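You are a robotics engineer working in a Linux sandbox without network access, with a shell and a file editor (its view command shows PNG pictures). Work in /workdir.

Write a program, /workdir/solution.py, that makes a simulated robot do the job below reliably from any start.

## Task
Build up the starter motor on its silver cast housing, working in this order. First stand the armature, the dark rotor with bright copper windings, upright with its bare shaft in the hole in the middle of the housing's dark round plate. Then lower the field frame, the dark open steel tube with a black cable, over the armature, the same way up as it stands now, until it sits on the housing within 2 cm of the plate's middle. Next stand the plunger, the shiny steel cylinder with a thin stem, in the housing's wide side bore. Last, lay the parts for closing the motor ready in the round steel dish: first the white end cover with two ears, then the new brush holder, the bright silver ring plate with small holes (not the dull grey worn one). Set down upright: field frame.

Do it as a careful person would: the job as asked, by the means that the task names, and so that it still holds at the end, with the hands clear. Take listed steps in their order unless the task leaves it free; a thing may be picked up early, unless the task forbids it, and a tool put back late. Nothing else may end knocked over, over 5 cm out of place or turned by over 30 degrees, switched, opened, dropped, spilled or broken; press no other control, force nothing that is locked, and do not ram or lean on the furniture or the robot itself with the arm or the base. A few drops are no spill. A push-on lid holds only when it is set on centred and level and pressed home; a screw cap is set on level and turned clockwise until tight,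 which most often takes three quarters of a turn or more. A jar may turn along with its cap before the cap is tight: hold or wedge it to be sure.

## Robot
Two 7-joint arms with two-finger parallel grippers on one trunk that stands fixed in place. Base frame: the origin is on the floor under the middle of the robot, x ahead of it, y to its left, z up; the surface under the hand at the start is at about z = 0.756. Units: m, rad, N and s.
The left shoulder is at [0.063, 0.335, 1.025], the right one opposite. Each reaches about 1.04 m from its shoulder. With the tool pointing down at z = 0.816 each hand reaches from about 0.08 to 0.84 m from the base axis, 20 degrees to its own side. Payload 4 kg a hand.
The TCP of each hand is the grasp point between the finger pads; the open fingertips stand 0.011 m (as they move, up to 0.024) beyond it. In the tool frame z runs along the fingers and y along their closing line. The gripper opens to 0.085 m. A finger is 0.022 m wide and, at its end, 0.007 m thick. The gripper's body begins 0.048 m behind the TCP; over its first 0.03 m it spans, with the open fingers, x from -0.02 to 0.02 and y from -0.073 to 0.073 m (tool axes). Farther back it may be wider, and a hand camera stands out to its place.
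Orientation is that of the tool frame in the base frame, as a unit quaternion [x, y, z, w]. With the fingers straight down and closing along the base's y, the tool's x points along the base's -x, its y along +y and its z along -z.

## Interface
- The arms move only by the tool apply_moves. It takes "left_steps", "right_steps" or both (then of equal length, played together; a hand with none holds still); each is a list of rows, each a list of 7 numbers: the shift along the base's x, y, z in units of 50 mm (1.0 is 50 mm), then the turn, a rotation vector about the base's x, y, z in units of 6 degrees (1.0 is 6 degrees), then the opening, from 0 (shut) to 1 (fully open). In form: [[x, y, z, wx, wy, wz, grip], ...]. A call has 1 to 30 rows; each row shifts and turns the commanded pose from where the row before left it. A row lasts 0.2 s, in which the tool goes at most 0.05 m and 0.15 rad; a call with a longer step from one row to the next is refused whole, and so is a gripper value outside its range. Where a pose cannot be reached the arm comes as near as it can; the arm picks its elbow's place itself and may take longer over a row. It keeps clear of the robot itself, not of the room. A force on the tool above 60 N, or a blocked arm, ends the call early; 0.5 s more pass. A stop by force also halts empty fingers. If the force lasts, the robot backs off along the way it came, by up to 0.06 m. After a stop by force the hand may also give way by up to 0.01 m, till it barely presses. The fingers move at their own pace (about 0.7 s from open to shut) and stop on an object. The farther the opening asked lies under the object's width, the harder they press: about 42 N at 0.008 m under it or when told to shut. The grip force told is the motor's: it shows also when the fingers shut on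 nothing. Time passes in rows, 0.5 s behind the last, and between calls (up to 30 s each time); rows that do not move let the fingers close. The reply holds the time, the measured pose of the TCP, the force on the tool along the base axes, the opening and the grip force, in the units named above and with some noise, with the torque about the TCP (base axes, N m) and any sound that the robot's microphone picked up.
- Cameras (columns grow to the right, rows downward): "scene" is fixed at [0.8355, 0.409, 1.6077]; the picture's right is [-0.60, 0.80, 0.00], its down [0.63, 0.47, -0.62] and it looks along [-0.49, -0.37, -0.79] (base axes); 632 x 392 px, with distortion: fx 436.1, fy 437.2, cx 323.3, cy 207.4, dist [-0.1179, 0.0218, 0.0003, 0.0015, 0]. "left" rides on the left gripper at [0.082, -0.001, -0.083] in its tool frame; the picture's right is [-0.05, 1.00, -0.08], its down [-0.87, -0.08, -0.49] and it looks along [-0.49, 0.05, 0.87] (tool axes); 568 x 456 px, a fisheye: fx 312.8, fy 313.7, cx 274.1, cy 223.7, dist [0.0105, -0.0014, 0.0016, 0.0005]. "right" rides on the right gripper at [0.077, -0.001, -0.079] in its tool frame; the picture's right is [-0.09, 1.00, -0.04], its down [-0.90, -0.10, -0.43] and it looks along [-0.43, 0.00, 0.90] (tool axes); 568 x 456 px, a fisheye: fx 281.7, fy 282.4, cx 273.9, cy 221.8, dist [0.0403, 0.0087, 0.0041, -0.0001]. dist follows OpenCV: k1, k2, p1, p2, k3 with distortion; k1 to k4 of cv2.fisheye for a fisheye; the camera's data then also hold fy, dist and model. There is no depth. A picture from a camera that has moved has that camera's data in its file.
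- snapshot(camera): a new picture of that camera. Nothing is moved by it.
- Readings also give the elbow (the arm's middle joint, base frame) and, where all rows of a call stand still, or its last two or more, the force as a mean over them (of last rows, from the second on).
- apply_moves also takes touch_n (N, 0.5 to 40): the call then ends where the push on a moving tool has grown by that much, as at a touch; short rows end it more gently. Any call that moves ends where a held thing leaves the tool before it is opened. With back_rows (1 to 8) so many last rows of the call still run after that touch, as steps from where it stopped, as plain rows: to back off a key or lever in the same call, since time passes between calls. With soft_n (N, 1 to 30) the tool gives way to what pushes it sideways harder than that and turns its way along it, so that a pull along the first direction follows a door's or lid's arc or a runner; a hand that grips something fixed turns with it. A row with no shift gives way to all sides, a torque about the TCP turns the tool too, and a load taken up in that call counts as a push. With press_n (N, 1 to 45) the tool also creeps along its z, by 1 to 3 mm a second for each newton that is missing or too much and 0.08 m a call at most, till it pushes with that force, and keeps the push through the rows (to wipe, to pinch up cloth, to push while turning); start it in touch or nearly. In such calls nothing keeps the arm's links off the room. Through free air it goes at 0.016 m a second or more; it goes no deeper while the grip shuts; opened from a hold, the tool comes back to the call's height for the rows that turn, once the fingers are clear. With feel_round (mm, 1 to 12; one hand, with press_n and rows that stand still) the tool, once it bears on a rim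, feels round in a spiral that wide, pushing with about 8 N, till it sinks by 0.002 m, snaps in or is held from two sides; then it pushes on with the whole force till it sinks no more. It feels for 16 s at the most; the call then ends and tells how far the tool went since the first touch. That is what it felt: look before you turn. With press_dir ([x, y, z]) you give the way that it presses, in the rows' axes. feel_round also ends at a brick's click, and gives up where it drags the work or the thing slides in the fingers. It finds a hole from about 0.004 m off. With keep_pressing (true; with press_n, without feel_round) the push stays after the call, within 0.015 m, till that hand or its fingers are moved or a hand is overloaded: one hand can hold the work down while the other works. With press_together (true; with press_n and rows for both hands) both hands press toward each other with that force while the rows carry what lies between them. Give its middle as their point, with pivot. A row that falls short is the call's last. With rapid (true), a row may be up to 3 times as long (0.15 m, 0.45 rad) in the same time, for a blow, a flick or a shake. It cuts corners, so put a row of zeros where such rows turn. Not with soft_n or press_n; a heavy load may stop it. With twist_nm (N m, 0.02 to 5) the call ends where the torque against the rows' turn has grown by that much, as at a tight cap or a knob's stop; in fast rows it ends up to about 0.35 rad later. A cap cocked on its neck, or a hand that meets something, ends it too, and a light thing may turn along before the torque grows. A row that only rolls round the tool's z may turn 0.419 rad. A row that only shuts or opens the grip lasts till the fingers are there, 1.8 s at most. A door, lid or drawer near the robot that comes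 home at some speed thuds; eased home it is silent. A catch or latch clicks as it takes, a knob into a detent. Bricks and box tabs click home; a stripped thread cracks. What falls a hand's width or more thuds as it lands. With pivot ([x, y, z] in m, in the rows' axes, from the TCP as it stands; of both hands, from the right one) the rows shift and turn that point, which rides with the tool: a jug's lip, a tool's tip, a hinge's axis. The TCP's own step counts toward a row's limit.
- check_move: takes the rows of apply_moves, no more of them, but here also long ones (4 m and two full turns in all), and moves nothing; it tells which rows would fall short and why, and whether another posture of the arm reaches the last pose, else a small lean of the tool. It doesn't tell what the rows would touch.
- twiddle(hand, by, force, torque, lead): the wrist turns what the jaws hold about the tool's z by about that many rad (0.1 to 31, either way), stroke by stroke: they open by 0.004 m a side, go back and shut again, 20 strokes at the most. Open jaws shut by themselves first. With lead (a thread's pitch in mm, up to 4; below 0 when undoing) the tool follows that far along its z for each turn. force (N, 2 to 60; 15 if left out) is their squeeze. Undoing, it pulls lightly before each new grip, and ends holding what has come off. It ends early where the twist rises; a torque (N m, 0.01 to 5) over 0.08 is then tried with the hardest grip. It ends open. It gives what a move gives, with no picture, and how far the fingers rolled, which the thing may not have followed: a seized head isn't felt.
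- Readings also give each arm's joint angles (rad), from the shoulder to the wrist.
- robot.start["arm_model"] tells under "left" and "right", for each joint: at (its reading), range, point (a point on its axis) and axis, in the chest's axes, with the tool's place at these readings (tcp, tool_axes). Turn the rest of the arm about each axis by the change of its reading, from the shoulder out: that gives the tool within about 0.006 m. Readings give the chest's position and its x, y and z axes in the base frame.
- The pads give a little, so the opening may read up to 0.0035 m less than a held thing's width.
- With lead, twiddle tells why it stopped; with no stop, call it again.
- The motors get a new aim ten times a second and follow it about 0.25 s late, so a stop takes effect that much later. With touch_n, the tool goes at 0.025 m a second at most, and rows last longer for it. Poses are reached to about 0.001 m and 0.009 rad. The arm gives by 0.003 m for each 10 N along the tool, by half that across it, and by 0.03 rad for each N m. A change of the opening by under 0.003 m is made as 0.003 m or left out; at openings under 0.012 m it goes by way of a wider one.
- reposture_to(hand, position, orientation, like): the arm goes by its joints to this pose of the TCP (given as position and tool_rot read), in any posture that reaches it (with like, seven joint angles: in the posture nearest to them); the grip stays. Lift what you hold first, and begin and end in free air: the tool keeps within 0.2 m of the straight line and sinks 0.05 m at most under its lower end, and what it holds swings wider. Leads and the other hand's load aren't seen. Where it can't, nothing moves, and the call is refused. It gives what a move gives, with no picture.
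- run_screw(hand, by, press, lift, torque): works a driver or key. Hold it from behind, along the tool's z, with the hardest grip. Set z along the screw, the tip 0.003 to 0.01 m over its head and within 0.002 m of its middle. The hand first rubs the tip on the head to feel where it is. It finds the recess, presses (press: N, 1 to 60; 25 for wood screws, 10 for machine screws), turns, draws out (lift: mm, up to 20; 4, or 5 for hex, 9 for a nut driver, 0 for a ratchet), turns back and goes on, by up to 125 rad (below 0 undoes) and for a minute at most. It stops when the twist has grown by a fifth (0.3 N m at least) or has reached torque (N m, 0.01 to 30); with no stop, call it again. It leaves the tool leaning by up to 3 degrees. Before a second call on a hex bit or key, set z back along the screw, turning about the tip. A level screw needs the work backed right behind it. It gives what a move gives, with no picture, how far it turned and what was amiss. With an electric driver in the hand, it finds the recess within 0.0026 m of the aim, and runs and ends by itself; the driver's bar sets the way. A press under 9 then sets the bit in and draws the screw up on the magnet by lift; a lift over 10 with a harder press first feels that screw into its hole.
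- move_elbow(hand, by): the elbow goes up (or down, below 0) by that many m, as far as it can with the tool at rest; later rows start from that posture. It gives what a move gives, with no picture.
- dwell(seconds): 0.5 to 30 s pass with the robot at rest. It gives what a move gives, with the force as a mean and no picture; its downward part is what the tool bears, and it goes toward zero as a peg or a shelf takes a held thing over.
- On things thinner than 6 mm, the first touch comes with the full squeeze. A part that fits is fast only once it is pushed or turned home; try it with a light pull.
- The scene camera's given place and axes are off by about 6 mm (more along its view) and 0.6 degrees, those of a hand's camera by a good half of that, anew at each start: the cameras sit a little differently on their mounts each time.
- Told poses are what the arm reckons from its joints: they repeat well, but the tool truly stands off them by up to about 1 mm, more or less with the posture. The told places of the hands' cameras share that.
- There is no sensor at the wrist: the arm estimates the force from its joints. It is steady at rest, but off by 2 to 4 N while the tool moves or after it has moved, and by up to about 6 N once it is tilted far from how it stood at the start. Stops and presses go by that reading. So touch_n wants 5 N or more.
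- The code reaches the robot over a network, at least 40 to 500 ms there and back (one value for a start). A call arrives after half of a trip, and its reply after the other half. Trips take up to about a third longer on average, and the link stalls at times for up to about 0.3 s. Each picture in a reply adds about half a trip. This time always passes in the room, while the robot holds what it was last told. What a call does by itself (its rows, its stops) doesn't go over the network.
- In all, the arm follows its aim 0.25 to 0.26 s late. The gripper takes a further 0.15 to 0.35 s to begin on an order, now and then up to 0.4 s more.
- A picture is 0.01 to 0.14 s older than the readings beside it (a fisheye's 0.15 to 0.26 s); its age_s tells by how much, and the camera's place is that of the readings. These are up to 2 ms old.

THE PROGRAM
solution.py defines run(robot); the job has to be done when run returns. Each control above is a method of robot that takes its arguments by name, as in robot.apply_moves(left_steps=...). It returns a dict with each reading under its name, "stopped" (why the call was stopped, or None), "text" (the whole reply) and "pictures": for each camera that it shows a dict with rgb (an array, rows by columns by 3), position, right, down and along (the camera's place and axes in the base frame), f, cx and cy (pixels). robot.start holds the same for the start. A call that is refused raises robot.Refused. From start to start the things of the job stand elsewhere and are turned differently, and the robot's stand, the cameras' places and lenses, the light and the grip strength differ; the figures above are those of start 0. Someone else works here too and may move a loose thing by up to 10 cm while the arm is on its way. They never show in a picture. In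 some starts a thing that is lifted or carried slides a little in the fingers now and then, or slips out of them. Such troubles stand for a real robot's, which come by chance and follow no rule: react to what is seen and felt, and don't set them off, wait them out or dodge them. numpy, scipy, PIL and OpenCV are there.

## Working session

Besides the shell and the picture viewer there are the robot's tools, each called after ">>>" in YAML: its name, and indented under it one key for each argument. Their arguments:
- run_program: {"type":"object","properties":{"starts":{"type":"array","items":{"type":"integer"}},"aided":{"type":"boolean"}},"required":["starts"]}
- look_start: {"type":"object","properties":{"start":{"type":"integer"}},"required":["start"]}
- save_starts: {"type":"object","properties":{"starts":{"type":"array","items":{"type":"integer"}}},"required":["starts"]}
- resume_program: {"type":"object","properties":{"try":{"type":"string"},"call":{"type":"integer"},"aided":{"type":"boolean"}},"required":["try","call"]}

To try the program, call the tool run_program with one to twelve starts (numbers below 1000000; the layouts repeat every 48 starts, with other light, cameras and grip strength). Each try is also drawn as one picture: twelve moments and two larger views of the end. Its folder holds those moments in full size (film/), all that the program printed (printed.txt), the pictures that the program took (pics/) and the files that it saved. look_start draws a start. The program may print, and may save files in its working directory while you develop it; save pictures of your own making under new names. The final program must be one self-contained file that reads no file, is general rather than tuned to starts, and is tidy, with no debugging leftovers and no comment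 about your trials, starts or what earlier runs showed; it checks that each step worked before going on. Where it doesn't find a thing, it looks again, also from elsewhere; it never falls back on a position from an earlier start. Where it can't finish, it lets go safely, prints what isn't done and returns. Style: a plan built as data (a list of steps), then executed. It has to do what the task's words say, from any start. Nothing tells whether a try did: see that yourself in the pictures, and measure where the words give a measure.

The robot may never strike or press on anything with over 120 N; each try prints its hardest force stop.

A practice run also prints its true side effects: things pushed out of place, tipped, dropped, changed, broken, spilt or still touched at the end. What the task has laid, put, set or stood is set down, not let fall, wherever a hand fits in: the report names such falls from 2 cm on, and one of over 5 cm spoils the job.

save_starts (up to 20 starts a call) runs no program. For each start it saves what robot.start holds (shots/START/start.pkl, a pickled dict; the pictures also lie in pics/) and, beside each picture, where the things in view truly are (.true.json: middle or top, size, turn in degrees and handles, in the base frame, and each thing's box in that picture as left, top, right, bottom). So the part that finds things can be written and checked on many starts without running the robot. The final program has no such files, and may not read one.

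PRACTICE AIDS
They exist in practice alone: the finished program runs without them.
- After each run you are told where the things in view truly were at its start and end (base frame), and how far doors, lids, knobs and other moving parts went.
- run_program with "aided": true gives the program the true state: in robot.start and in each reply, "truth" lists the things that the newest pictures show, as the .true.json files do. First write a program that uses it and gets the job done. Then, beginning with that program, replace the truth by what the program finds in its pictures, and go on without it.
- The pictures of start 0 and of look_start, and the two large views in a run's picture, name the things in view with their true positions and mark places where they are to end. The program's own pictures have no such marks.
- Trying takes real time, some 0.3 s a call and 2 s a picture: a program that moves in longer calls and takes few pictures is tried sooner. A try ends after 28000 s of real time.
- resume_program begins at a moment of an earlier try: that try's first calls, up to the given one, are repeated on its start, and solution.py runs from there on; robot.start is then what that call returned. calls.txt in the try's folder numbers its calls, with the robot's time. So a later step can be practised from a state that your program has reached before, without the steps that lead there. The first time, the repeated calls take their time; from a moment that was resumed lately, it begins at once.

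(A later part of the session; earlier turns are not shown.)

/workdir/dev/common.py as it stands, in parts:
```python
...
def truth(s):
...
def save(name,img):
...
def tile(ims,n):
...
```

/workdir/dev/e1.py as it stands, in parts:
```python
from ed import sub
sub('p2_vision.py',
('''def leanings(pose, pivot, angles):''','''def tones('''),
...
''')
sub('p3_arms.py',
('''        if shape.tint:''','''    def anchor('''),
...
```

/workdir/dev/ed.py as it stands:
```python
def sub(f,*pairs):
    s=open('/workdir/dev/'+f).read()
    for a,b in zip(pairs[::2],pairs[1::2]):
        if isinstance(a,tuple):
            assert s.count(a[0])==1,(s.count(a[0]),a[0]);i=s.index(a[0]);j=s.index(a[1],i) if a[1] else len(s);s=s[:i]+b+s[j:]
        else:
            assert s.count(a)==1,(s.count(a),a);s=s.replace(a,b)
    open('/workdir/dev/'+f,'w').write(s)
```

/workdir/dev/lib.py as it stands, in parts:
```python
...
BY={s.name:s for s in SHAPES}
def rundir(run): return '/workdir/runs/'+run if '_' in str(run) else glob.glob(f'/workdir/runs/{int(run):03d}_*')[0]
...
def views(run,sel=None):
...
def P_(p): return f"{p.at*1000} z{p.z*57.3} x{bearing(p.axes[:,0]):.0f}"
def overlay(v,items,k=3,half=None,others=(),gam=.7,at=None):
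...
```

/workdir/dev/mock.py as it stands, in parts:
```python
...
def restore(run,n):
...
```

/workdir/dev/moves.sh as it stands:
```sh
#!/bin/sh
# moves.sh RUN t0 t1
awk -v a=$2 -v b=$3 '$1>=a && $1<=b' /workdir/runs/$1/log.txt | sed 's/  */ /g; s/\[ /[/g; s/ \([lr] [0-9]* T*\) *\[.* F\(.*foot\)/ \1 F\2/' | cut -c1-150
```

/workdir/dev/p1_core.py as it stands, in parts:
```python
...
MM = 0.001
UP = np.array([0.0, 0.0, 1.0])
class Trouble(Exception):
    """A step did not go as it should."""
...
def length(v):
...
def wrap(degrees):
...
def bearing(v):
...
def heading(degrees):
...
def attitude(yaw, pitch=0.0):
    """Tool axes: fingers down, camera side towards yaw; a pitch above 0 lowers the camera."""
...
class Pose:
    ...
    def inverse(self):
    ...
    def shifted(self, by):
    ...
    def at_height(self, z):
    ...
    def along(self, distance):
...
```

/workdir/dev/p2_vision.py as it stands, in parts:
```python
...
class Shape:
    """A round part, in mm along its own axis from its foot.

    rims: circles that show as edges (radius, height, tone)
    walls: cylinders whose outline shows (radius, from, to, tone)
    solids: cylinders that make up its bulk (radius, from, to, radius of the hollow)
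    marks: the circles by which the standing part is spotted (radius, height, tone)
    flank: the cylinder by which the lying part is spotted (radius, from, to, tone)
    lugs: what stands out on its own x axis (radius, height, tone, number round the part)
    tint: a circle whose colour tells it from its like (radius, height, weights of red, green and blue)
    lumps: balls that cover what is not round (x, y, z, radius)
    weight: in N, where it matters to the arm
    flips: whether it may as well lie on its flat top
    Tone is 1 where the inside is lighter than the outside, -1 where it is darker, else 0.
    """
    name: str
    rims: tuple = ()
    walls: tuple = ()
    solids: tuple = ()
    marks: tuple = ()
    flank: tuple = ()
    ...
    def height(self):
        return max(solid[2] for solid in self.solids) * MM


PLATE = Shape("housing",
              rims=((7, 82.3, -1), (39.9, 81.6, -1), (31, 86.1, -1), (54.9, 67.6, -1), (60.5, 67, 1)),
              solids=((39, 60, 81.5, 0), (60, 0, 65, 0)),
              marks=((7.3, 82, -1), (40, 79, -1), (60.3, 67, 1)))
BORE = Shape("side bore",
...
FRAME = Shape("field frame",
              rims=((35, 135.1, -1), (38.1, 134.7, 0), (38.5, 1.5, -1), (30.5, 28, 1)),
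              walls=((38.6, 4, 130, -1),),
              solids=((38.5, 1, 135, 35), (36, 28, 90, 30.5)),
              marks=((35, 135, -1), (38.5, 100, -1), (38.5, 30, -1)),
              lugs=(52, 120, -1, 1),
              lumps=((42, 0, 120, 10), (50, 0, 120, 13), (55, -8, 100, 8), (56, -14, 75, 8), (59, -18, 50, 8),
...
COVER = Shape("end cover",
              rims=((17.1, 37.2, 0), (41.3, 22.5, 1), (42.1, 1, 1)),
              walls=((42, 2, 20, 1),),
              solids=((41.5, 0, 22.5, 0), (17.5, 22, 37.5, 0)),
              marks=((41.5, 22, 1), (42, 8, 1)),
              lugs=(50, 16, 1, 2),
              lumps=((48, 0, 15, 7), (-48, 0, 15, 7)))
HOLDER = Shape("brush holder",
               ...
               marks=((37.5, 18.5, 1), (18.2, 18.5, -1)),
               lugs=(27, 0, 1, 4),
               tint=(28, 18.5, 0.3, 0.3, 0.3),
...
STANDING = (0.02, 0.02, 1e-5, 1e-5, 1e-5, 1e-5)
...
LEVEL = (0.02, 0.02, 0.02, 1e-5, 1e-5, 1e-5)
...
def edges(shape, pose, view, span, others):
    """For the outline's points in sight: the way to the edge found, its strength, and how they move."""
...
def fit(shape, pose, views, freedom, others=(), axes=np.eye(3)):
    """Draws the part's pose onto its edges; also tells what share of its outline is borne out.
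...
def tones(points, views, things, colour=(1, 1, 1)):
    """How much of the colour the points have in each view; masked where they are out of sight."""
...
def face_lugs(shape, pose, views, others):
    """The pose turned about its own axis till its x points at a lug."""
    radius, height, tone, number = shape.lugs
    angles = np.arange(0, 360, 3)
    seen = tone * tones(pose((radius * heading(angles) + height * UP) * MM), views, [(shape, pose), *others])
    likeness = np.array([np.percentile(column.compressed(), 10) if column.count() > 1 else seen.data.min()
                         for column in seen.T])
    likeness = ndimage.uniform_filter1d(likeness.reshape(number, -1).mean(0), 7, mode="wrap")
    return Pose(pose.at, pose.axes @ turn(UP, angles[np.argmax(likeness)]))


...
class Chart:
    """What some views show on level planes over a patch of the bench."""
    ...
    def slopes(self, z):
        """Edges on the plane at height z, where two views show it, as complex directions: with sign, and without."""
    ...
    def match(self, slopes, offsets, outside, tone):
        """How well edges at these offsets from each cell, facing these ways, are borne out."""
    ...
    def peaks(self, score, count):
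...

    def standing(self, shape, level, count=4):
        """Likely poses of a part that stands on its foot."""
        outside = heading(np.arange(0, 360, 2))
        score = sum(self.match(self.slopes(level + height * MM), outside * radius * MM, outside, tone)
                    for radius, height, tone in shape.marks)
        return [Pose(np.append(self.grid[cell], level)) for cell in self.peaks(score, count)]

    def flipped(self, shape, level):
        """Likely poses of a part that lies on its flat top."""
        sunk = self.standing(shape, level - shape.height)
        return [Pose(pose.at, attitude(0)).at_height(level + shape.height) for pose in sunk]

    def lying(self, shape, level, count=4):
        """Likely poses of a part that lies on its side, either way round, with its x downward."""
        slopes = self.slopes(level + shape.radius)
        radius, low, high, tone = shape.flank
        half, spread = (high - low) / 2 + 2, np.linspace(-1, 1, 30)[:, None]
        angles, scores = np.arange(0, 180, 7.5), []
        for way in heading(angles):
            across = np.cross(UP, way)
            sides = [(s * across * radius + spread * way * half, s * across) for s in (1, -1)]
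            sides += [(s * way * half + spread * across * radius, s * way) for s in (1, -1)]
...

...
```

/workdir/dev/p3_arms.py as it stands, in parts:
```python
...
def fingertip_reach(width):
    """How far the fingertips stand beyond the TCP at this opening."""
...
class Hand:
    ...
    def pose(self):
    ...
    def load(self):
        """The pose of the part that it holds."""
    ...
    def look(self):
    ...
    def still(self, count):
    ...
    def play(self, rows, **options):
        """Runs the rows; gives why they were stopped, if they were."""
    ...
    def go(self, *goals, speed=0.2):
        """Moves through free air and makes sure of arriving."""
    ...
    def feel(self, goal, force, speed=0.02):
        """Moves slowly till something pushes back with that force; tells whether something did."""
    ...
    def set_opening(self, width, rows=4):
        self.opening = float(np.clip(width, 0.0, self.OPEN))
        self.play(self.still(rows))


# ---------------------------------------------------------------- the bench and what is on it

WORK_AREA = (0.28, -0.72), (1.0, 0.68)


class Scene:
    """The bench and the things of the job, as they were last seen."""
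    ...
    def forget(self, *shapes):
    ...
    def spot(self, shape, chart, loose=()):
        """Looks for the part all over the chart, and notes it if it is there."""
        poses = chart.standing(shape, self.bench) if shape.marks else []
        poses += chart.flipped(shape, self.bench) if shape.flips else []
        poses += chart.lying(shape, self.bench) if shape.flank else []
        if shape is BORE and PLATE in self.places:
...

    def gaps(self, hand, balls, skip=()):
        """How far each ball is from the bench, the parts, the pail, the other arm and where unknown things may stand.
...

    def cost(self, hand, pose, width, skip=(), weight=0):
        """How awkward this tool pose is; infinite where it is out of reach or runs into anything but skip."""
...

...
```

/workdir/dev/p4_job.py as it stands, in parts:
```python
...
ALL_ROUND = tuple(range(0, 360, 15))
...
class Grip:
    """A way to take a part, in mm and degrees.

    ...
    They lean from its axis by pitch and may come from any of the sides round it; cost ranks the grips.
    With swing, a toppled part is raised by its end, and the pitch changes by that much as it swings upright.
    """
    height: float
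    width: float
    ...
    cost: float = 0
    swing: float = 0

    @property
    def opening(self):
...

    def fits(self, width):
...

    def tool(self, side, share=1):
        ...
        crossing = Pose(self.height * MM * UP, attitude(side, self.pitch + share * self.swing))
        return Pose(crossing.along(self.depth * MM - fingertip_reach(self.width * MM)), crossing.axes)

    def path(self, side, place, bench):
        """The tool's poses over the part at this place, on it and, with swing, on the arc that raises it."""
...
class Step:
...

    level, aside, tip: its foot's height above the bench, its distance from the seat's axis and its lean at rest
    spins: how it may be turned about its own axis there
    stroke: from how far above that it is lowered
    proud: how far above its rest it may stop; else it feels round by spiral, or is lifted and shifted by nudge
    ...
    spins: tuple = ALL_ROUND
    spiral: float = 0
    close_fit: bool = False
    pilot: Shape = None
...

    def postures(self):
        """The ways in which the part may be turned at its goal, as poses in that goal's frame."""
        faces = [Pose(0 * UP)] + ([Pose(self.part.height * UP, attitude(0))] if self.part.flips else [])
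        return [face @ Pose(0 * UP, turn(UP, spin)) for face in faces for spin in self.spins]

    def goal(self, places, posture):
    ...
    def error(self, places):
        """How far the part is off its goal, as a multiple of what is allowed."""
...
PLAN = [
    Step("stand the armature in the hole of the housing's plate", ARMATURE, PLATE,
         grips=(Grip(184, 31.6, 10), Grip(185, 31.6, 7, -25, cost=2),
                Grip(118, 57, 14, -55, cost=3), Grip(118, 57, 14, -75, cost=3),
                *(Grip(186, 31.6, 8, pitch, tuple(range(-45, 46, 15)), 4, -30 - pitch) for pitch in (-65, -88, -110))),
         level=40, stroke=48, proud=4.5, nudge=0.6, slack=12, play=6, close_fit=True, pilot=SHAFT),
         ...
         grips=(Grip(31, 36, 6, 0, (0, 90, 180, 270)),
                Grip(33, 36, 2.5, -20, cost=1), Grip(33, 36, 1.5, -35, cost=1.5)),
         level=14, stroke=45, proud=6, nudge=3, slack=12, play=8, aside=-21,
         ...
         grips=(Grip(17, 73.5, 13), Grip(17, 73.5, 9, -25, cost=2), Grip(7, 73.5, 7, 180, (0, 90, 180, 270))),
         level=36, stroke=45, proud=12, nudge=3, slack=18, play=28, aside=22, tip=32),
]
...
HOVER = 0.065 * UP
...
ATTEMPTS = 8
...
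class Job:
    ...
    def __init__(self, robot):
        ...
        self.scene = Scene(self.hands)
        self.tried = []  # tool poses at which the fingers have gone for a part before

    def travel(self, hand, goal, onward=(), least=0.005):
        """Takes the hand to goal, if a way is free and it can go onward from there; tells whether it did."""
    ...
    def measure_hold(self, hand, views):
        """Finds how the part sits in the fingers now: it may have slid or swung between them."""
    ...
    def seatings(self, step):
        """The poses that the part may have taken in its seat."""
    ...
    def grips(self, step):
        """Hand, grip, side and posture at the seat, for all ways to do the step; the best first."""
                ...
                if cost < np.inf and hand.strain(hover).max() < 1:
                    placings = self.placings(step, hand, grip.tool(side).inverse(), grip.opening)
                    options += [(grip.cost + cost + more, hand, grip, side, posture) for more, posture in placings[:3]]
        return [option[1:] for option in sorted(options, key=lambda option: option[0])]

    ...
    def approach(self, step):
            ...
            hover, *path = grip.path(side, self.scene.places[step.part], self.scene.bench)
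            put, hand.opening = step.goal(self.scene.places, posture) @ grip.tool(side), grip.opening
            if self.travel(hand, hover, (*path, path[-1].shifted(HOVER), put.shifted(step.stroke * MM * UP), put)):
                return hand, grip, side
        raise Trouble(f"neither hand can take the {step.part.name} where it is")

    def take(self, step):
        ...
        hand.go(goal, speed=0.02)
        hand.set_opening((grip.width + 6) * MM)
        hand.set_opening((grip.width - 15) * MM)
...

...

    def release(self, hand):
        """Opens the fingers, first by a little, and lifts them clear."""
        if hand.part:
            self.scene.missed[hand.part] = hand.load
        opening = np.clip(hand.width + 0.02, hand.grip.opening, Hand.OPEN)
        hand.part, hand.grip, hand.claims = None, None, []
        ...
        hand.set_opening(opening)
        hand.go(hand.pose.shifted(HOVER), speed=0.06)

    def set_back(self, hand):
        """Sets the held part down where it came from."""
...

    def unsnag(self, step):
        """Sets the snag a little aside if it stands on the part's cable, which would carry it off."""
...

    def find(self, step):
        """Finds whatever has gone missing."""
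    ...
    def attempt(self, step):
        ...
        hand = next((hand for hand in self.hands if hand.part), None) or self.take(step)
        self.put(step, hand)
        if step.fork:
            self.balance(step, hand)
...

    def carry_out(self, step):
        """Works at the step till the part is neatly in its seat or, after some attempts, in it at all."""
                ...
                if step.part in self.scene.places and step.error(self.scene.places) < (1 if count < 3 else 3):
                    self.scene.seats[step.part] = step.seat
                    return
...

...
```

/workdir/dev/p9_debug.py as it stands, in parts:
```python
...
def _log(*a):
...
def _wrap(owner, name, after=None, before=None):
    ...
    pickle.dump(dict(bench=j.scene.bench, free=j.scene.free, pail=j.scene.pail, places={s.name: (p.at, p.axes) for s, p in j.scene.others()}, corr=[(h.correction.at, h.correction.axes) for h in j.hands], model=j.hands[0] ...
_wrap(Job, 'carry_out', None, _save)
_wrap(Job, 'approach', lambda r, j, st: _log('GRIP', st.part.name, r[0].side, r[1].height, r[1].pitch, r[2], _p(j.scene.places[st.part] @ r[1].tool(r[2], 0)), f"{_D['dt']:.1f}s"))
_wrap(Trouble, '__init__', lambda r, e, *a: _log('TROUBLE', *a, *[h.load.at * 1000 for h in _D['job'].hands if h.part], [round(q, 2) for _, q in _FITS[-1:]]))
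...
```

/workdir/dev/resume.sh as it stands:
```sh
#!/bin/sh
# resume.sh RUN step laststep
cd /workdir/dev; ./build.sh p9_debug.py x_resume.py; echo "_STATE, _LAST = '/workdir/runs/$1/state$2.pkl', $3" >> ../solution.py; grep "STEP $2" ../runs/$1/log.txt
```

View /workdir/view/a.png

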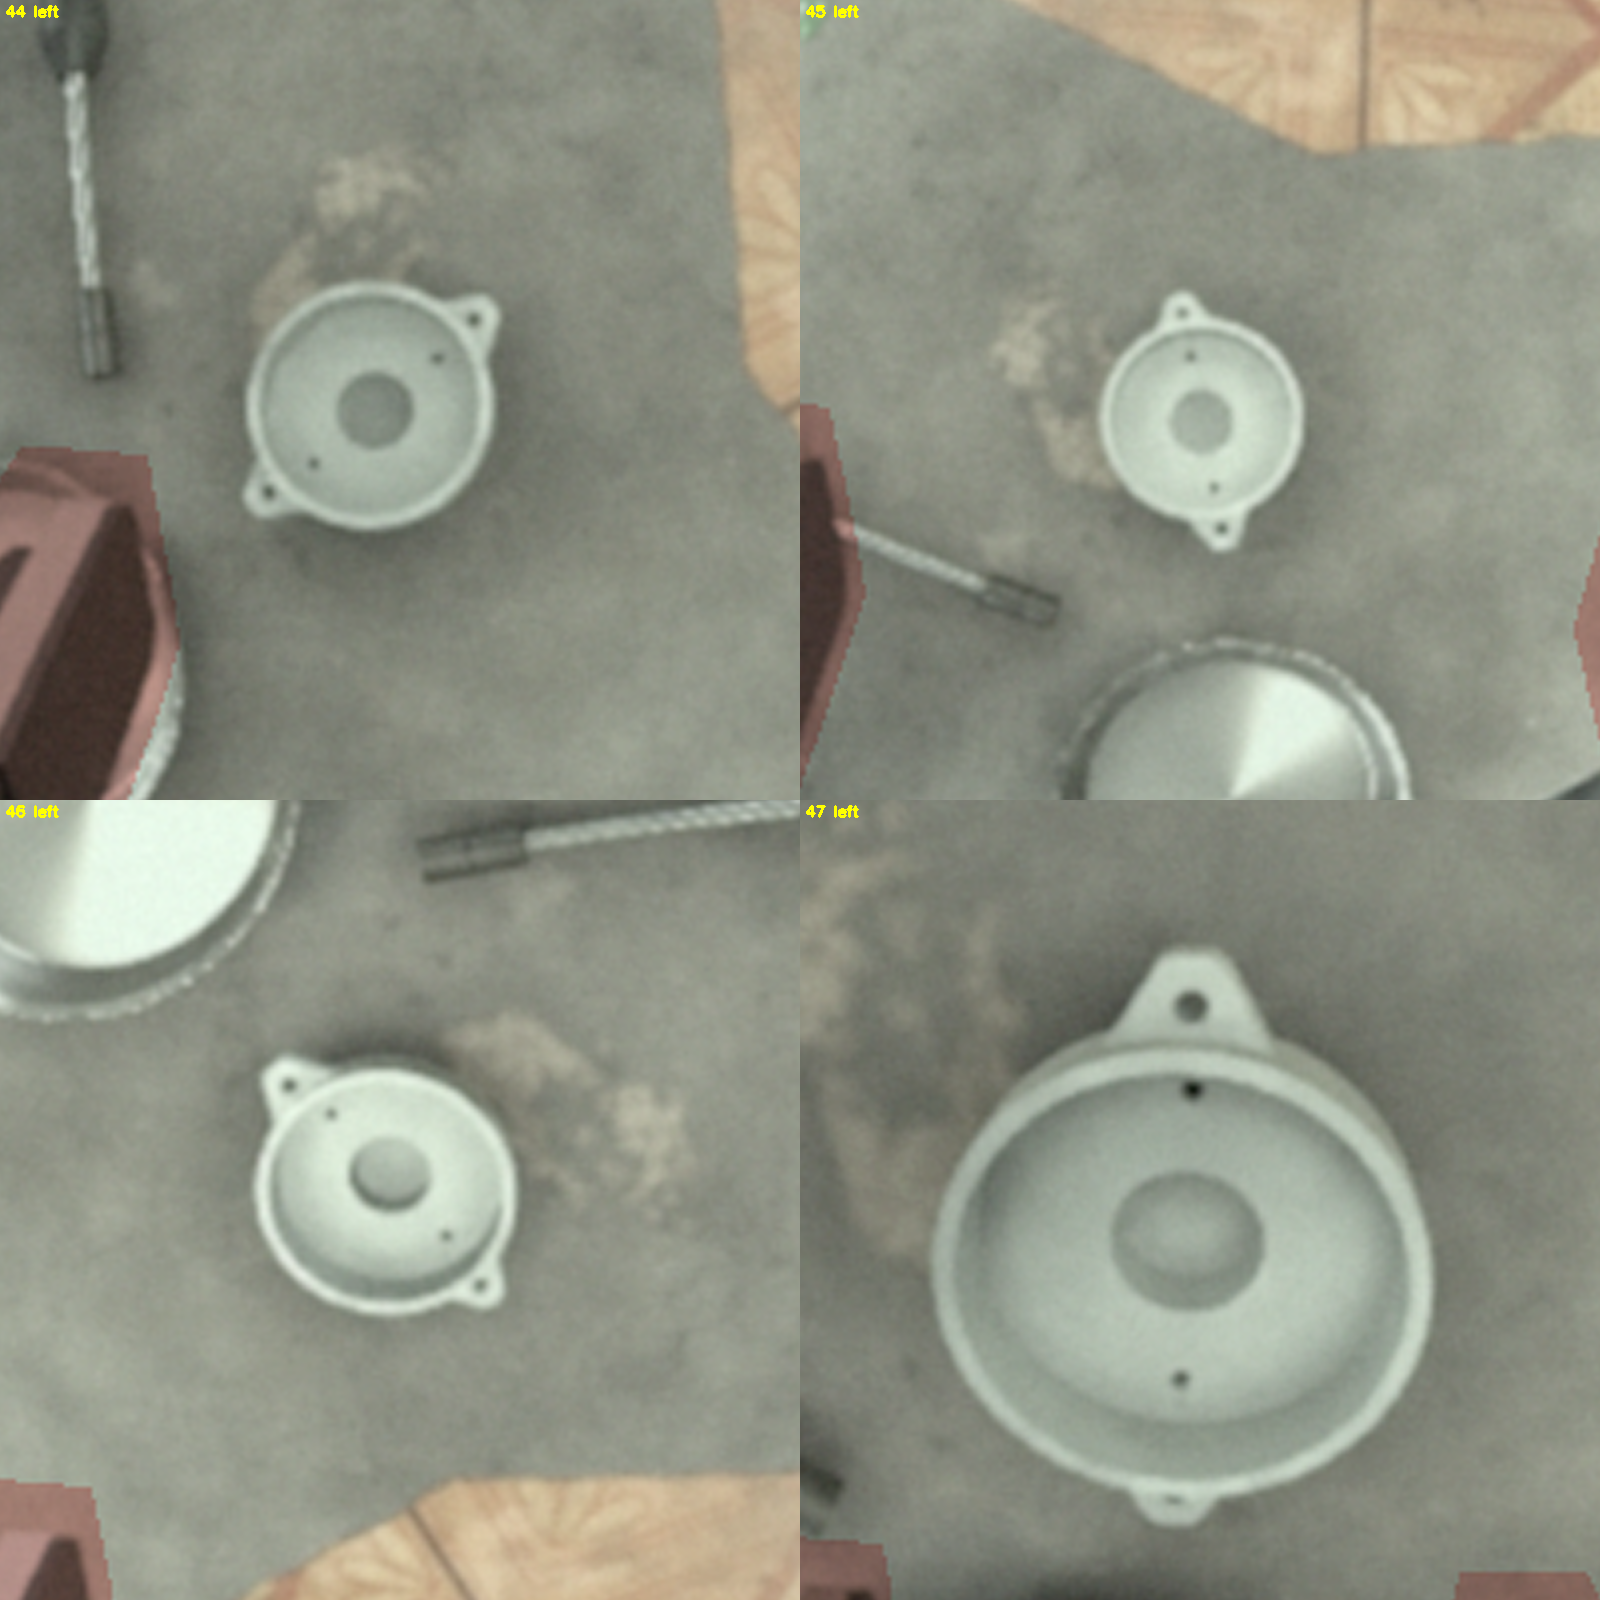

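```bash
cd /workdir/dev; ./moves.sh 045_start135 170 188; ls ../runs/032_start5; cat ../runs/032_start5/printed.txt | head; grep -h "TRUTH brush" ../runs/032_start5/log.txt | tail -2
```

```text
 173.2 l 20 [392.5 534.4 1134.7] z[-0.1 0. -57.3] x-0 F [0.1 -1.8 -0.2] w85.1 e0/68 
 173.2 look unwind left [-30 10 1 78 0 91 32] [-30 10 1 78 0 91 32]
 178.4 l 15 [480.2 149.4 940.2] z[26.3 33.8 -38. ] x53 F [0.1 -2.5 3. ] w85.1 e7/61 
 178.4 GRIP field frame left 105 -48 -50 [479.6 149.7 876.1] z[26.2 33.6 -38.3] x52 0.6s
 178.4 look 21 left
 178.4 confirm field frame [0.62] [0.8 1.7 0. ]
 178.4 TRUTH field frame [0.474, 0.153, 0.837] 176.0 0 [0.769, 0.904]
 180.1 l 5 [480.6 151.2 924.9] z[26.2 33.5 -38.4] x52 F [1. -2.6 1.4] w85.1 e7/60 
 181.9 l 13 T [480. 152.3 911.5] z[26.2 33.6 -38.4] x52 F [0.7 -1.5 3. ] w85.1 e7/60 touch
 181.9 TROUBLE the fingers met something on their way to the field frame []
 183.9 l 4 [480. 151. 912.3] z[26.1 33.6 -38.4] x52 F [1. -2.2 4.4] w81.5 e7/60 
 185.3 l 4 [480. 151.4 911.1] z[26.1 33.6 -38.4] x52 F [1.8 -1.8 2.3] w85.1 e7/60 
 187.6 l 9 [480.3 151.1 976.2] z[26.1 33.6 -38.4] x52 F [0.6 -2.8 2.6] w85.1 e6/62 
 187.6 SEARCH field frame
calls.txt
film
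film.png
log.txt
pics
printed.txt
solution.py
state0.pkl
state1.pkl
state2.pkl
state3.pkl
state4.pkl
views.pkl
done: stand the armature in the hole of the housing's plate
done: lower the field frame over the armature
done: stand the plunger in the side bore
done: lay the end cover in the dish
lay the new brush holder in the dish: the brush holder is not where it was
done: lay the new brush holder in the dish
 509.9       TRUTH brush holder [0.442, 0.363, 0.854] -60.0 148 [0.826, 0.882]
 523.5       TRUTH brush holder [0.442, 0.36, 0.796] -60.0 145 [0.766, 0.825]
```

```bash
cd /workdir/dev; cat > t30.py <<'E'
from lib import *
import re
for d in sorted(glob.glob('/workdir/runs/0*/state0.pkl')):
    run=d.split('/')[-2]
    if run[:3] not in ('027','028','031','035','036','038','045'): continue
    S=pickle.load(open(d,'rb'));s=int(run.split('start')[1]);T=truth(s%48)
    print(s,round(wrap(bearing(S['places']['field frame'][1][:,0])-T['field frame']['yaw']+24)),end=' | ')
run='045_start135';V=views(run,range(14));S=pickle.load(open(rundir(run)+'/state0.pkl','rb'));P={BY[k]:Pose(*p) for k,p in S['places'].items()}
p=Pose(P[FRAME].at);a=np.arange(0,360,3);seen=-tones(p((52*heading(a)+120*UP)*MM),V,list(P.items()))
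print()
for k in range(28,60,2): print(a[k],np.sort(seen[:,k].compressed()))
save('a.png',tile([overlay(v,[(FRAME,P[FRAME])],k=1,half=150) for v in V[:10]],5))
E
python3 t30.py
```

```text
16 -1 | 21 0 | 26 -1 | 3 0 | 20 -1 | 22 0 | 37 -2 | 42 -4 | 5 1 | 8 -1 | 13 2 | 20 -1 | 5 1 | 8 -1 | 100 0 | 102 -1 | 103 0 | 105 -1 | 106 -1 | 107 -2 | 97 -2 | 98 -1 | 108 -1 | 110 8 | 111 -1 | 113 -1 | 114 -1 | 115 -1 | 119 -2 | 58 -1 | 120 -4 | 121 -3 | 123 -3 | 124 -4 | 125 0 | 126 -2 | 127 1 | 128 2 | 129 0 | 130 0 | 131 -1 | 132 -1 | 134 -3 | 135 -50 | 136 -1 | 137 0 | 
84 [-15.2 -14.6 -14.3 -14.  -13.9 -13.7 -13.5 -13.4]
90 [-15.5 -14.5 -14.3 -14.1 -13.7 -13.7 -13.6 -13.4]
96 [-14.4 -14.3 -14.3 -13.8 -13.5 -13.3 -13.3]
102 [-14.4 -14.4 -14.2 -13.7 -13.6 -13.5 -13.5]
108 [-14.4 -14.4 -14.3 -13.9 -13.7 -13.7 -13.5]
114 [-14.6 -14.3 -14.  -13.8 -13.5 -13.4]
120 [-14.7 -14.2 -14.1 -13.8 -13.7 -13.1]
126 [-14.9 -14.5 -14.4 -14.  -13.9 -13.3]
132 [-14.8 -14.8 -14.5 -13.7 -13. ]
138 [-15.  -15.  -13.7 -13.6 -12.8]
144 [-15.5 -14.6 -14.5 -13.6 -13.  -12.9]
150 [-14.2 -13.8 -13.7 -13.4 -13.4 -13.2]
156 [-13.7 -13.7 -13.5 -13.2 -13.  -12.9]
162 [-15.7 -15.5 -14.9 -14.4 -14.3 -13.9 -13.1]
168 [-15.6 -15.6 -15.2 -14.9 -14.9 -14.7 -14.6 -13.2]
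174 [-16.1 -15.6 -15.5 -14.8 -14.7 -14.6 -14.5 -12.9]
```

View /workdir/view/a.png

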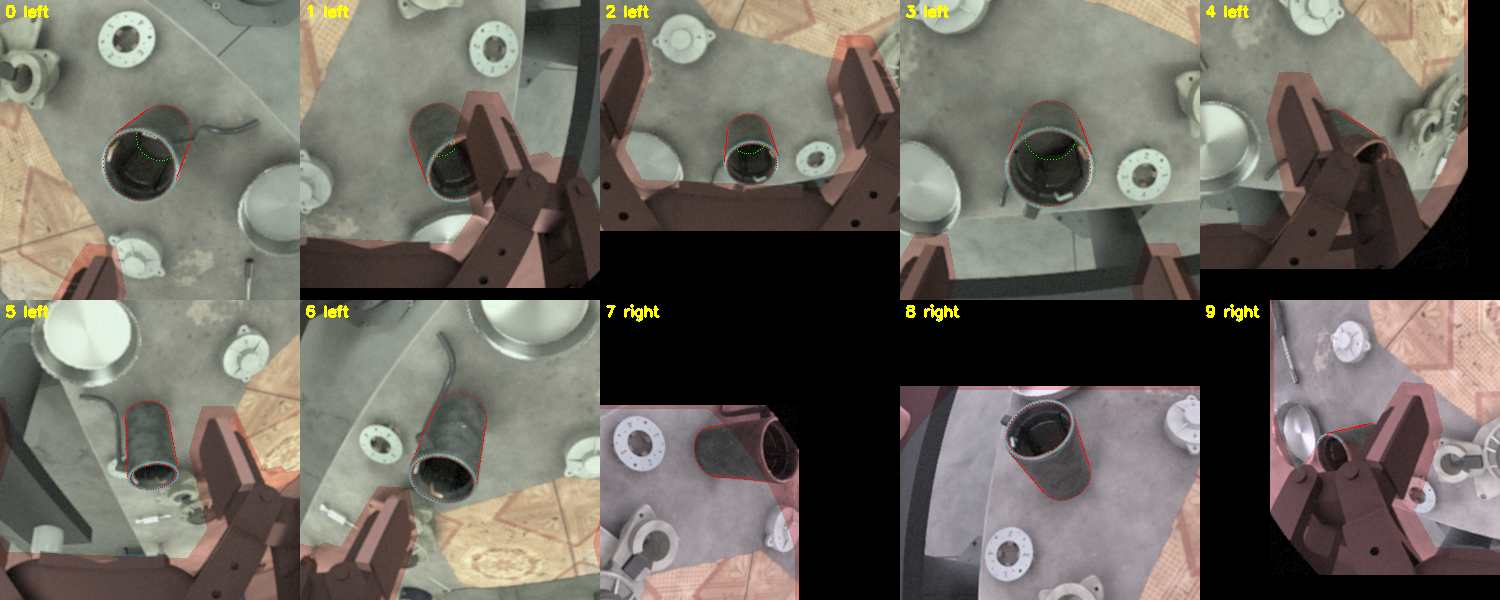

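```bash
cd /workdir/dev; cat > t31.py <<'E'
from lib import *
D=[];a=np.arange(0,360,3)
for d in sorted(glob.glob('/workdir/runs/0*/state0.pkl')):
    run=d.split('/')[-2]
    if run[:3] not in ('027','028','031','035','036','038','045'): continue
    S=pickle.load(open(d,'rb'));s=int(run.split('start')[1]);T=truth(s%48)
    try: V=views(run,range(14))
    except Exception as e: continue
    P={BY[k]:Pose(*p) for k,p in S['places'].items()};p=Pose(P[FRAME].at);R={}
    for r,h in product((46,49,52,55),(116,120,124)):
        seen=-tones(p((r*heading(a)+h*UP)*MM),V,list(P.items()))
        R[r,h]=np.array([np.percentile(c.compressed(),10) if c.count()>1 else seen.data.min() for c in seen.T])
    D.append((s,T['field frame']['yaw']-25,R))
pickle.dump(D,open('lugs.pkl','wb'))
E
python3 t31.py; cat > t32.py <<'E'
from lib import *
D=pickle.load(open('lugs.pkl','rb'));a=np.arange(0,360,3);np.set_printoptions(precision=2)
f=lambda x,n:ndimage.uniform_filter1d(x,n,mode='wrap')
for key in D[0][2]:
  out=[]
  for name,g in (('7',lambda x:f(x,7)),('5',lambda x:f(x,5)),('3',lambda x:f(x,3)),('5-15',lambda x:f(x,5)-f(x,15)),('3-15/2',lambda x:f(x,3)-f(x,15)/2)):
    m=[]
    for s,y,R in D:
        L=g(R[key]);near=np.abs(wrap(a-y))<15;m.append(L[near].max()-L[~near].max())
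    out.append(f'{name} {np.sort(m)[[0,1,4]]}')
  print(key,*out)
E
python3 t32.py
```

```text
(46, 116) 7 [-0.02 -0.    0.12] 5 [-0.03  0.08  0.13] 3 [-0.07  0.13  0.18] 5-15 [-0.21 -0.19 -0.07] 3-15/2 [-0.14  0.06  0.14]
(46, 120) 7 [-0.19 -0.01  0.09] 5 [-0.15 -0.07  0.12] 3 [-0.22 -0.12  0.28] 5-15 [-0.23 -0.21 -0.03] 3-15/2 [-0.23  0.04  0.18]
(46, 124) 7 [0.02 0.04 0.1 ] 5 [-0.03 -0.02  0.15] 3 [-0.01  0.01  0.3 ] 5-15 [-0.05 -0.01  0.11] 3-15/2 [-0.04 -0.02  0.29]
(49, 116) 7 [-0.17  0.03  0.25] 5 [-0.16  0.09  0.25] 3 [-0.07  0.22  0.24] 5-15 [-0.08 -0.07  0.02] 3-15/2 [0.04 0.16 0.27]
(49, 120) 7 [-0.03  0.09  0.26] 5 [-0.04  0.06  0.34] 3 [-0.05  0.01  0.5 ] 5-15 [-0.19 -0.09  0.11] 3-15/2 [-0.09  0.08  0.37]
(49, 124) 7 [-0.18 -0.04  0.2 ] 5 [-0.13 -0.1   0.32] 3 [-0.03  0.12  0.34] 5-15 [-0.26 -0.01  0.13] 3-15/2 [-0.12  0.21  0.31]
(52, 116) 7 [-0.13  0.15  0.35] 5 [-0.06  0.2   0.38] 3 [0.08 0.19 0.37] 5-15 [-0.24 -0.12  0.12] 3-15/2 [0.09 0.11 0.32]
(52, 120) 7 [-0.    0.14  0.34] 5 [0.26 0.32 0.47] 3 [0.42 0.47 0.51] 5-15 [0.05 0.1  0.12] 3-15/2 [0.36 0.39 0.44]
(52, 124) 7 [-0.4  -0.06  0.22] 5 [-0.2   0.05  0.36] 3 [-0.    0.13  0.35] 5-15 [-0.05 -0.04  0.13] 3-15/2 [0.22 0.22 0.3 ]
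(55, 116) 7 [-0.17 -0.01  0.22] 5 [0.04 0.26 0.43] 3 [0.26 0.42 0.51] 5-15 [0.03 0.14 0.2 ] 3-15/2 [0.34 0.38 0.5 ]
(55, 120) 7 [-0.13 -0.11  0.37] 5 [0.09 0.18 0.5 ] 3 [0.09 0.37 0.61] 5-15 [0.03 0.11 0.22] 3-15/2 [0.2  0.3  0.51]
(55, 124) 7 [-0.57 -0.15  0.31] 5 [-0.36  0.24  0.41] 3 [-0.24  0.4   0.49] 5-15 [-0.03  0.01  0.17] 3-15/2 [-0.05  0.15  0.45]
```

```bash
cd /workdir/dev; cp p2_vision.py old/p2_b.py; cp p3_arms.py old/p3_b.py; cp p4_job.py old/p4_b.py; python3 - <<'E'
from ed import sub
sub('p2_vision.py',
"(radius, height, tone, number round the part)","(radius, height, tone, number round the part, degrees wide)",
"lugs=(52, 120, -1, 1)","lugs=(52, 120, -1, 1, 9)","lugs=(50, 16, 1, 2)","lugs=(50, 16, 1, 2, 21)","lugs=(27, 0, 1, 4)","lugs=(27, 0, 1, 4, 21)",
"tone, number = shape.lugs","tone, number, width = shape.lugs",'.mean(0), 7, mode="wrap")','.mean(0), width // 3, mode="wrap")',
"flips: whether it may as well lie on its flat top","flips: whether it can rest on its flat top",
"""solid[2] for solid in self.solids) * MM
""","""solid[2] for solid in self.solids) * MM

    @property
    def faces(self):
        \"\"\"Its poses on a level surface: on its foot and, if it flips, on its top.\"\"\"
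        return [Pose(0 * UP)] + ([Pose(self.height * UP, attitude(0))] if self.flips else [])
""",
"(41.3, 22.5, 1), (42.1, 1, 1)),","(41.3, 22.5, 1), (42.1, 1, 1), (37.8, 0, -1)),",
"lumps=((48, 0, 15, 7), (-48, 0, 15, 7)))","lumps=((48, 0, 15, 7), (-48, 0, 15, 7)),\n              flips=True)",
("    def standing(self, shape, level, count=4):","    def lying("),
'''    def standing(self, shape, level, count=4):
        """Likely poses of a part that rests on one of its faces."""
        outside, poses = heading(np.arange(0, 360, 2)), []
        for face in shape.faces:
            score = sum(self.match(self.slopes(level + face.along(height * MM)[2]), outside * radius * MM, outside, tone)
                        for radius, height, tone in shape.marks)
            poses += [face.shifted(np.append(self.grid[cell], level)) for cell in self.peaks(score, count)]
        return poses

''')
sub('p3_arms.py',"""        poses += chart.flipped(shape, self.bench) if shape.flips else []
""","")
E
cat > t33.py <<'E'
from mock import *
from dataclasses import replace
run='045_start135';job=restore(run,3);sc=job.scene;sc.forget(COVER);m=np.array([.642,.256])
for ns in ([44,45,46],[48,49,50]):
    V=views(run,ns);t=time.time();print(sc.spot(COVER,Chart(V,m-.24,m+.24),job.seatings(PLAN[3])),P_(sc.places[COVER]),fit(COVER,sc.places[COVER],V,STANDING)[1],time.time()-t)
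    p=sc.places[COVER];sc.forget(COVER)
V=views(run,[44,45,46,47]);p=Pose(p.at,attitude(163)).at_height(sc.bench+.0375)
for r in (37,37.5,38,38.5,39):
    C=replace(COVER,rims=((r,0,-1),),walls=());q=fit(COVER,p,V,STANDING)[0];E=np.vstack([edges(C,q,v,3,[]) for v in V]);print(r,np.round(np.median(E[:,:2],0),3).tolist(),fit(replace(COVER,rims=COVER.rims[:3]+C.rims),p,V[3:],STANDING)[1])
E
python3 t33.py
```

```text
True [591.9 286.1 810.7] z[ -1.1  -1.5 -57.3] x-18 0.8142742689839864 9.514410018920898
True [591.8 285.9 811.2] z[ -1.1  -2.3 -57.2] x-18 0.8893606509887265 9.491989612579346
37 [0.808, 0.095] 0.4342857142857143
37.5 [0.43, 0.095] 0.5485714285714286
38 [0.008, 0.095] 0.7670454545454546
38.5 [-0.437, 0.094] 0.8022598870056498
39 [-0.828, 0.094] 0.7231638418079096
```

```bash
cd /workdir/dev; cat > t33.py <<'E'
from mock import *
from dataclasses import replace
run='045_start135';job=restore(run,3);sc=job.scene;print(sc.bench)
V=views(run,range(44,52));p=Pose(np.array([.594,.285,.807]),attitude(163))
for v in V:
    out=[]
    for r,h,t in ((42.5,0,1),(38.3,0,-1)):
        C=replace(COVER,rims=((r,h,t),),walls=());q=fit(replace(COVER,rims=((42.5,0,1),(38.3,0,-1)),walls=()),p,[v],STANDING)[0];E=edges(C,q,v,3,[]);out.append(r+np.median(E[:,0]/np.linalg.norm(E[:,2:4],axis=1))*1000)
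    print(v.n,q.at*1000,np.array(out),round(length(v.pose.at-q.at),2))
C=replace(COVER,rims=COVER.rims[:3]+((38.3,0,-1),))
for ns in ([0,1,2],[4,5,6]):
  W=[V[n] for n in ns]
  for F in (STANDING,LEVEL): q,s=fit(C,p.at_height(.806),W,F);print(P_(q),s)
save('a.png',tile([overlay(v,[(C,fit(C,p,[v],STANDING)[0])],k=4,half=80) for v in (V[0],V[3])],2))
E
python3 t33.py
```

```text
0.7685009260123276
44 [592.3 286.4 807. ] [42.9 37.8] 0.41
45 [592.1 283.9 807. ] [43.1 37.7] 0.5
46 [592.  285.5 807. ] [42.8 37.7] 0.39
47 [592.1 284.8 807. ] [42.3 38.3] 0.2
48 [592.4 286.2 807. ] [42.9 37.8] 0.41
49 [591.9 284.2 807. ] [43.1 37.8] 0.41
50 [592.3 285.1 807. ] [42.8 37.6] 0.41
51 [592.2 285.  807. ] [42.3 38.2] 0.19
[592.2 285.6 806. ] z[ -0.    0.  -57.3] x163 0.7468626732260742
[592.  285.6 809.3] z[ -0.   -0.  -57.3] x163 0.8156017757530766
[592.2 285.2 806. ] z[ -0.    0.  -57.3] x163 0.788586749530867
[591.8 285.6 809.8] z[ -0.   -0.  -57.3] x163 0.8464576452625242
```

```bash
cd /workdir/dev; python3 - <<'E'
from ed import sub
sub('p2_vision.py',"(42.1, 1, 1), (37.8, 0, -1)","(42.4, 0.3, 1), (37.9, 0, -1)",
"""            score = sum(self.match(self.slopes(level + face.along(height * MM)[2]), outside * radius * MM, outside, tone)
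                        for radius, height, tone in shape.marks)""","""            score = sum(self.match(self.slopes(level + face.along(z * MM)[2]), outside * radius * MM, outside, tone)
                        for radius, z, tone in shape.marks)""")
sub('p3_arms.py',"""        self.play(self.still(rows))
""","""        self.play(self.still(rows))

    def close_on(self, shape):
        \"\"\"Shuts the fingers, the last bit gently, and makes sure that they have the part by the grip meant.\"\"\"
        self.set_opening((self.grip.width + 6) * MM)
        self.set_opening((self.grip.width - 15) * MM)
        if not self.grip.fits(self.width):
            raise Trouble(f"the fingers did not close on the {shape.name}")
""")
sub('p4_job.py',
"""as it swings upright.
""","""as it swings upright.
    With aside, the fingers pinch the wall of a part that lies upside down, that far from its axis.
""",
"    swing: float = 0\n","    swing: float = 0\n    aside: float = 0\n",
"        return Pose(crossing.along(self.depth * MM - fingertip_reach(self.width * MM)), crossing.axes)","        return crossing @ Pose(np.array([0, self.aside * MM, self.depth * MM - fingertip_reach(self.width * MM)]))",
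"    spins: how it may be turned about its own axis there\n","    spins, either_face: how it may be turned about its own axis there, and whether it may lie upside down\n",
"    spiral: float = 0\n","    either_face: bool = False\n    spiral: float = 0\n",
"        faces = [Pose(0 * UP)] + ([Pose(self.part.height * UP, attitude(0))] if self.part.flips else [])\n","        faces = self.part.faces if self.either_face else self.part.faces[:1]\n",
"Grip(33, 36, 1.5, -35, cost=1.5)),","""Grip(33, 36, 1.5, -35, cost=1.5),
                *(Grip(0, 6, 14, pitch, (*range(-45, 46, 15), *range(135, 226, 15)), cost, aside=aside)
                  for pitch, cost in ((180, 0), (160, 2)) for aside in (-40, 40))),""",
"aside=22, tip=32),","aside=22, tip=32, either_face=True),",
"""        self.tried = []""","""        self.let_go = 0.0  # the height at which the fingers last parted with something
        self.tried = []""",
"""                    placings = self.placings(step, hand, grip.tool(side).inverse(), grip.opening)
""","""                    hold = grip.tool(side).inverse()
                    placings = [(0, None)] if grip.aside else self.placings(step, hand, hold, grip.opening)
""",
("            put, hand.opening = step.goal","                return hand, grip, side"),
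"""            onward, hand.opening = [*path, path[-1].shifted(HOVER)], grip.opening
            if posture:
                put = step.goal(self.scene.places, posture) @ grip.tool(side)
                onward += [put.shifted(step.stroke * MM * UP), put]
            if self.travel(hand, hover, onward):
""",
("        hand.set_opening((grip.width + 6) * MM)","        if arc:"),"        hand.close_on(step.part)\n",
("    def release(self, hand):","        opening = np.clip"),
'''    def release(self, hand):
        """Opens the fingers, first by a little, and takes them clear: upward or, if they lie level, backward."""
        if hand.part:
            self.scene.missed[hand.part], self.let_go = hand.load, hand.load.along(hand.part.height / 2)[2]
''',
"        hand.go(hand.pose.shifted(HOVER), speed=0.06)","        hand.go(hand.pose.shifted(HOVER) if hand.pose.z[2] < -0.15 else hand.pose @ Pose(-HOVER), speed=0.06)",
"    def unsnag(self, step):",
'''    def turn_over(self, step, giver):
        """Passes a part that lay upside down to the other hand, which sets it on a free spot the right way up."""
        scene, taker, grip = self.scene, giver.other, step.grips[0]
        offer = Pose(np.array([0.48, 0.0, scene.bench + 0.38]), attitude(-90 * giver.sign, -90))
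        tool = max(map(grip.tool, ALL_ROUND), key=lambda tool: (offer @ giver.hold @ tool).axes[2, 0])
        taker.opening = grip.opening
        if not (self.travel(giver, offer) and self.travel(taker, giver.load @ tool @ Pose(-HOVER))):
            self.set_back(giver)
            raise Trouble(f"the hands cannot meet to turn the {step.part.name} over")
        self.measure_hold(giver, [hand.look() for hand in self.hands])
        taker.grip = grip
        taker.feel(giver.load @ tool, force=8)
        taker.close_on(step.part)
        taker.hold = taker.pose.inverse() @ giver.load
        self.release(giver)
        spots = np.array(list(product((0.48, 0.42), np.linspace(0.15, -0.15, 7), [scene.bench + 0.1], [0])))
        free = spots[np.argmax(scene.gaps(taker, spots)), :3]
        taker.part, taker.source = step.part, Pose(free, attitude(0) @ taker.hold.axes).at_height(scene.bench)
        self.set_back(taker)

    def unsnag(self, step):''',
"""        self.put(step, hand)
""","""        if hand.grip.aside:
            self.turn_over(step, hand)
            return
        self.put(step, hand)
""",
("    def carry_out(self, step):","                    self.scene.seats"),
'''    def in_seat(self, step, attempts):
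        """Whether the part is neatly in its seat and has not fallen there; less is asked after some attempts."""
        if step.part not in self.scene.places:
            return False
        fall = self.let_go - self.scene.places[step.part].along(step.part.height / 2)[2]
        return step.error(self.scene.places) < (1 if attempts < 4 else 3) and (fall < 0.02 or attempts == ATTEMPTS)

    def carry_out(self, step):
        """Works at the step till the part is seen to be in its seat."""
        for count in range(ATTEMPTS + 1):
            try:
                self.find(step)
                if self.in_seat(step, count):
''')
sub('p9_debug.py',"_wrap(Job, 'carry_out', None, _save)","_wrap(Job, 'carry_out', None, _save)\n_wrap(Job, 'in_seat', lambda r, j, st, n: n and st.part in j.scene.places and _log('   fall', round(1000 * (j.let_go - j.scene.places[st.part].along(st.part.height / 2)[2]))))")
E
./resume.sh 045_start135 3 4; awk '$2>385 && $2<396' ../runs/045_start135/calls.txt
```

```text
1584 /workdir/solution.py
 355.7 STEP 3 end cover call 188
203 386.1 s apply_moves
204 386.2 s check_move
205 387.8 s apply_moves
206 389.2 s apply_moves
207 391.1 s apply_moves
208 393.5 s apply_moves
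209 393.8 s check_move
```

```bash
cd /workdir/dev; python3 - <<'E'
from ed import sub
sub('p4_job.py',("        taker.hold = taker.pose.inverse() @ giver.load\n","        self.set_back(taker)"),
'''        taker.part, taker.hold, giver.part = step.part, taker.pose.inverse() @ giver.load, None
        taker.source = Pose(scene.free_spot(taker), attitude(0) @ taker.hold.axes)
        self.release(giver)
''')
sub('p3_arms.py',"    def cost(self, hand,",'''    def free_spot(self, hand):
        """The clearest of the places on the bench that both hands reach."""
        spots = np.array(list(product((0.48, 0.42), np.linspace(0.15, -0.15, 7), [self.bench + 0.1], [0])))
        return spots[np.argmax(self.gaps(hand, spots)), :3] - 0.1 * UP

    def cost(self, hand,''')
E
./resume.sh 045_start135 3 4
```

```text
1587 /workdir/solution.py
 355.7 STEP 3 end cover call 188
```

>>> resume_program:
  try: "045_start135"
  call: 208
  aided: true

```text
start 135: the program ran to its end; ended at 621 s after 109 calls; force stops 0; side effects: none; picture: runs/046_start135/film.png
truly, at the start (base frame, m): armature middle [0.409, -0.473, 0.875], turned 88.0 degrees; housing bearing bore top [0.557, -0.147, 0.809], turned -92.0 degrees; field frame middle [0.474, 0.153, 0.837], turned 176.0 degrees; field frame seat top [0.557, -0.147, 0.851], turned -92.0 degrees; solenoid plunger middle [0.422, -0.239, 0.781], turned -90.0 degrees; end cover middle [0.669, 0.243, 0.788], turned -89.0 degrees; screw dish top [0.439, 0.351, 0.783], turned 101.0 degrees; brush holder middle [0.412, 0.034, 0.779], turned -94.0 degrees; drive housing middle [0.541, -0.1, 0.812], turned -92.0 degrees; field lead middle [0.426, 0.197, 0.811]; number three carbon brush middle [0.414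, 0.055, 0.778], slid to -0.0 (shut 0.0, open 0.007)
truly, at the end (base frame, m): armature middle [0.557, -0.147, 0.915], turned 130.0 degrees; housing bearing bore top [0.557, -0.147, 0.809], turned -92.0 degrees; field frame middle [0.564, -0.141, 0.919], turned 42.0 degrees; field frame seat top [0.557, -0.147, 0.851], turned -92.0 degrees; solenoid plunger middle [0.517, -0.039, 0.838], turned -69.0 degrees; plunger bore top [0.517, -0.039, 0.787], turned -92.0 degrees; end cover middle [0.427, 0.369, 0.802], turned -165.0 degrees; screw dish top [0.437, 0.352, 0.783], turned 101.0 degrees; brush holder middle [0.453, 0.327, 0.809], turned -89.0 degrees; empty pail handle middle [0.546, 0.729, 0.92], turned to -0.0 degrees (shut 0.0, open 236.0); empty pail middle [0.557, 0.652, 0.889], turned 98.0 degrees; number three carbon brush middle [0.452, 0.347, 0.818], slid to -0.0 (shut 0.0, open 0.007); number four carbon brush middle [0.434, 0.323, 0.817], slid to -0.0 (shut 0.0, open 0.007); number two carbon brush middle [0.471, 0.332, 0.8], slid to -0.0 (shut 0.0, open 0.007); steel parts dish middle [0.437, 0.352, 0.79], turned 101.0 degrees; number one carbon brush middle [0.453, 0.309, 0.8], slid to -0.0 (shut 0.0, open 0.007)
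truly, parts that move: number three carbon brush slides from 0 (shut) to 7 (open) mm: -0 at the start, -0 to -0 on the way, -0 at the end; empty pail handle turns from 0 (shut) to 236 (open) degrees: -0 at the start, -0 to -0 on the way, -0 at the end; number four carbon brush slides from 0 (shut) to 7 (open) mm: -0 at the start, -0 to -0 on the way, -0 at the end; number one carbon brush slides from 0 (shut) to 7 (open) mm: -0 at the start, -0 to -0 on the way, -0 at the end; shift lever turns from 0 (shut) to 25 (open) degrees: -0 at the start, -0 to -0 on the way, -0 at the end; number two carbon brush slides from 0 (shut) to 7 (open) mm: -0 at the start, -0 to -0 on the way, -0 at the end
done: stand the armature in the hole of the housing's plate
done: lower the field frame over the armature
done: stand the plunger in the side bore
lay the end cover in the dish: the end cover is not where it was
done: lay the end cover in the dish
done: lay the new brush holder in the dish
```

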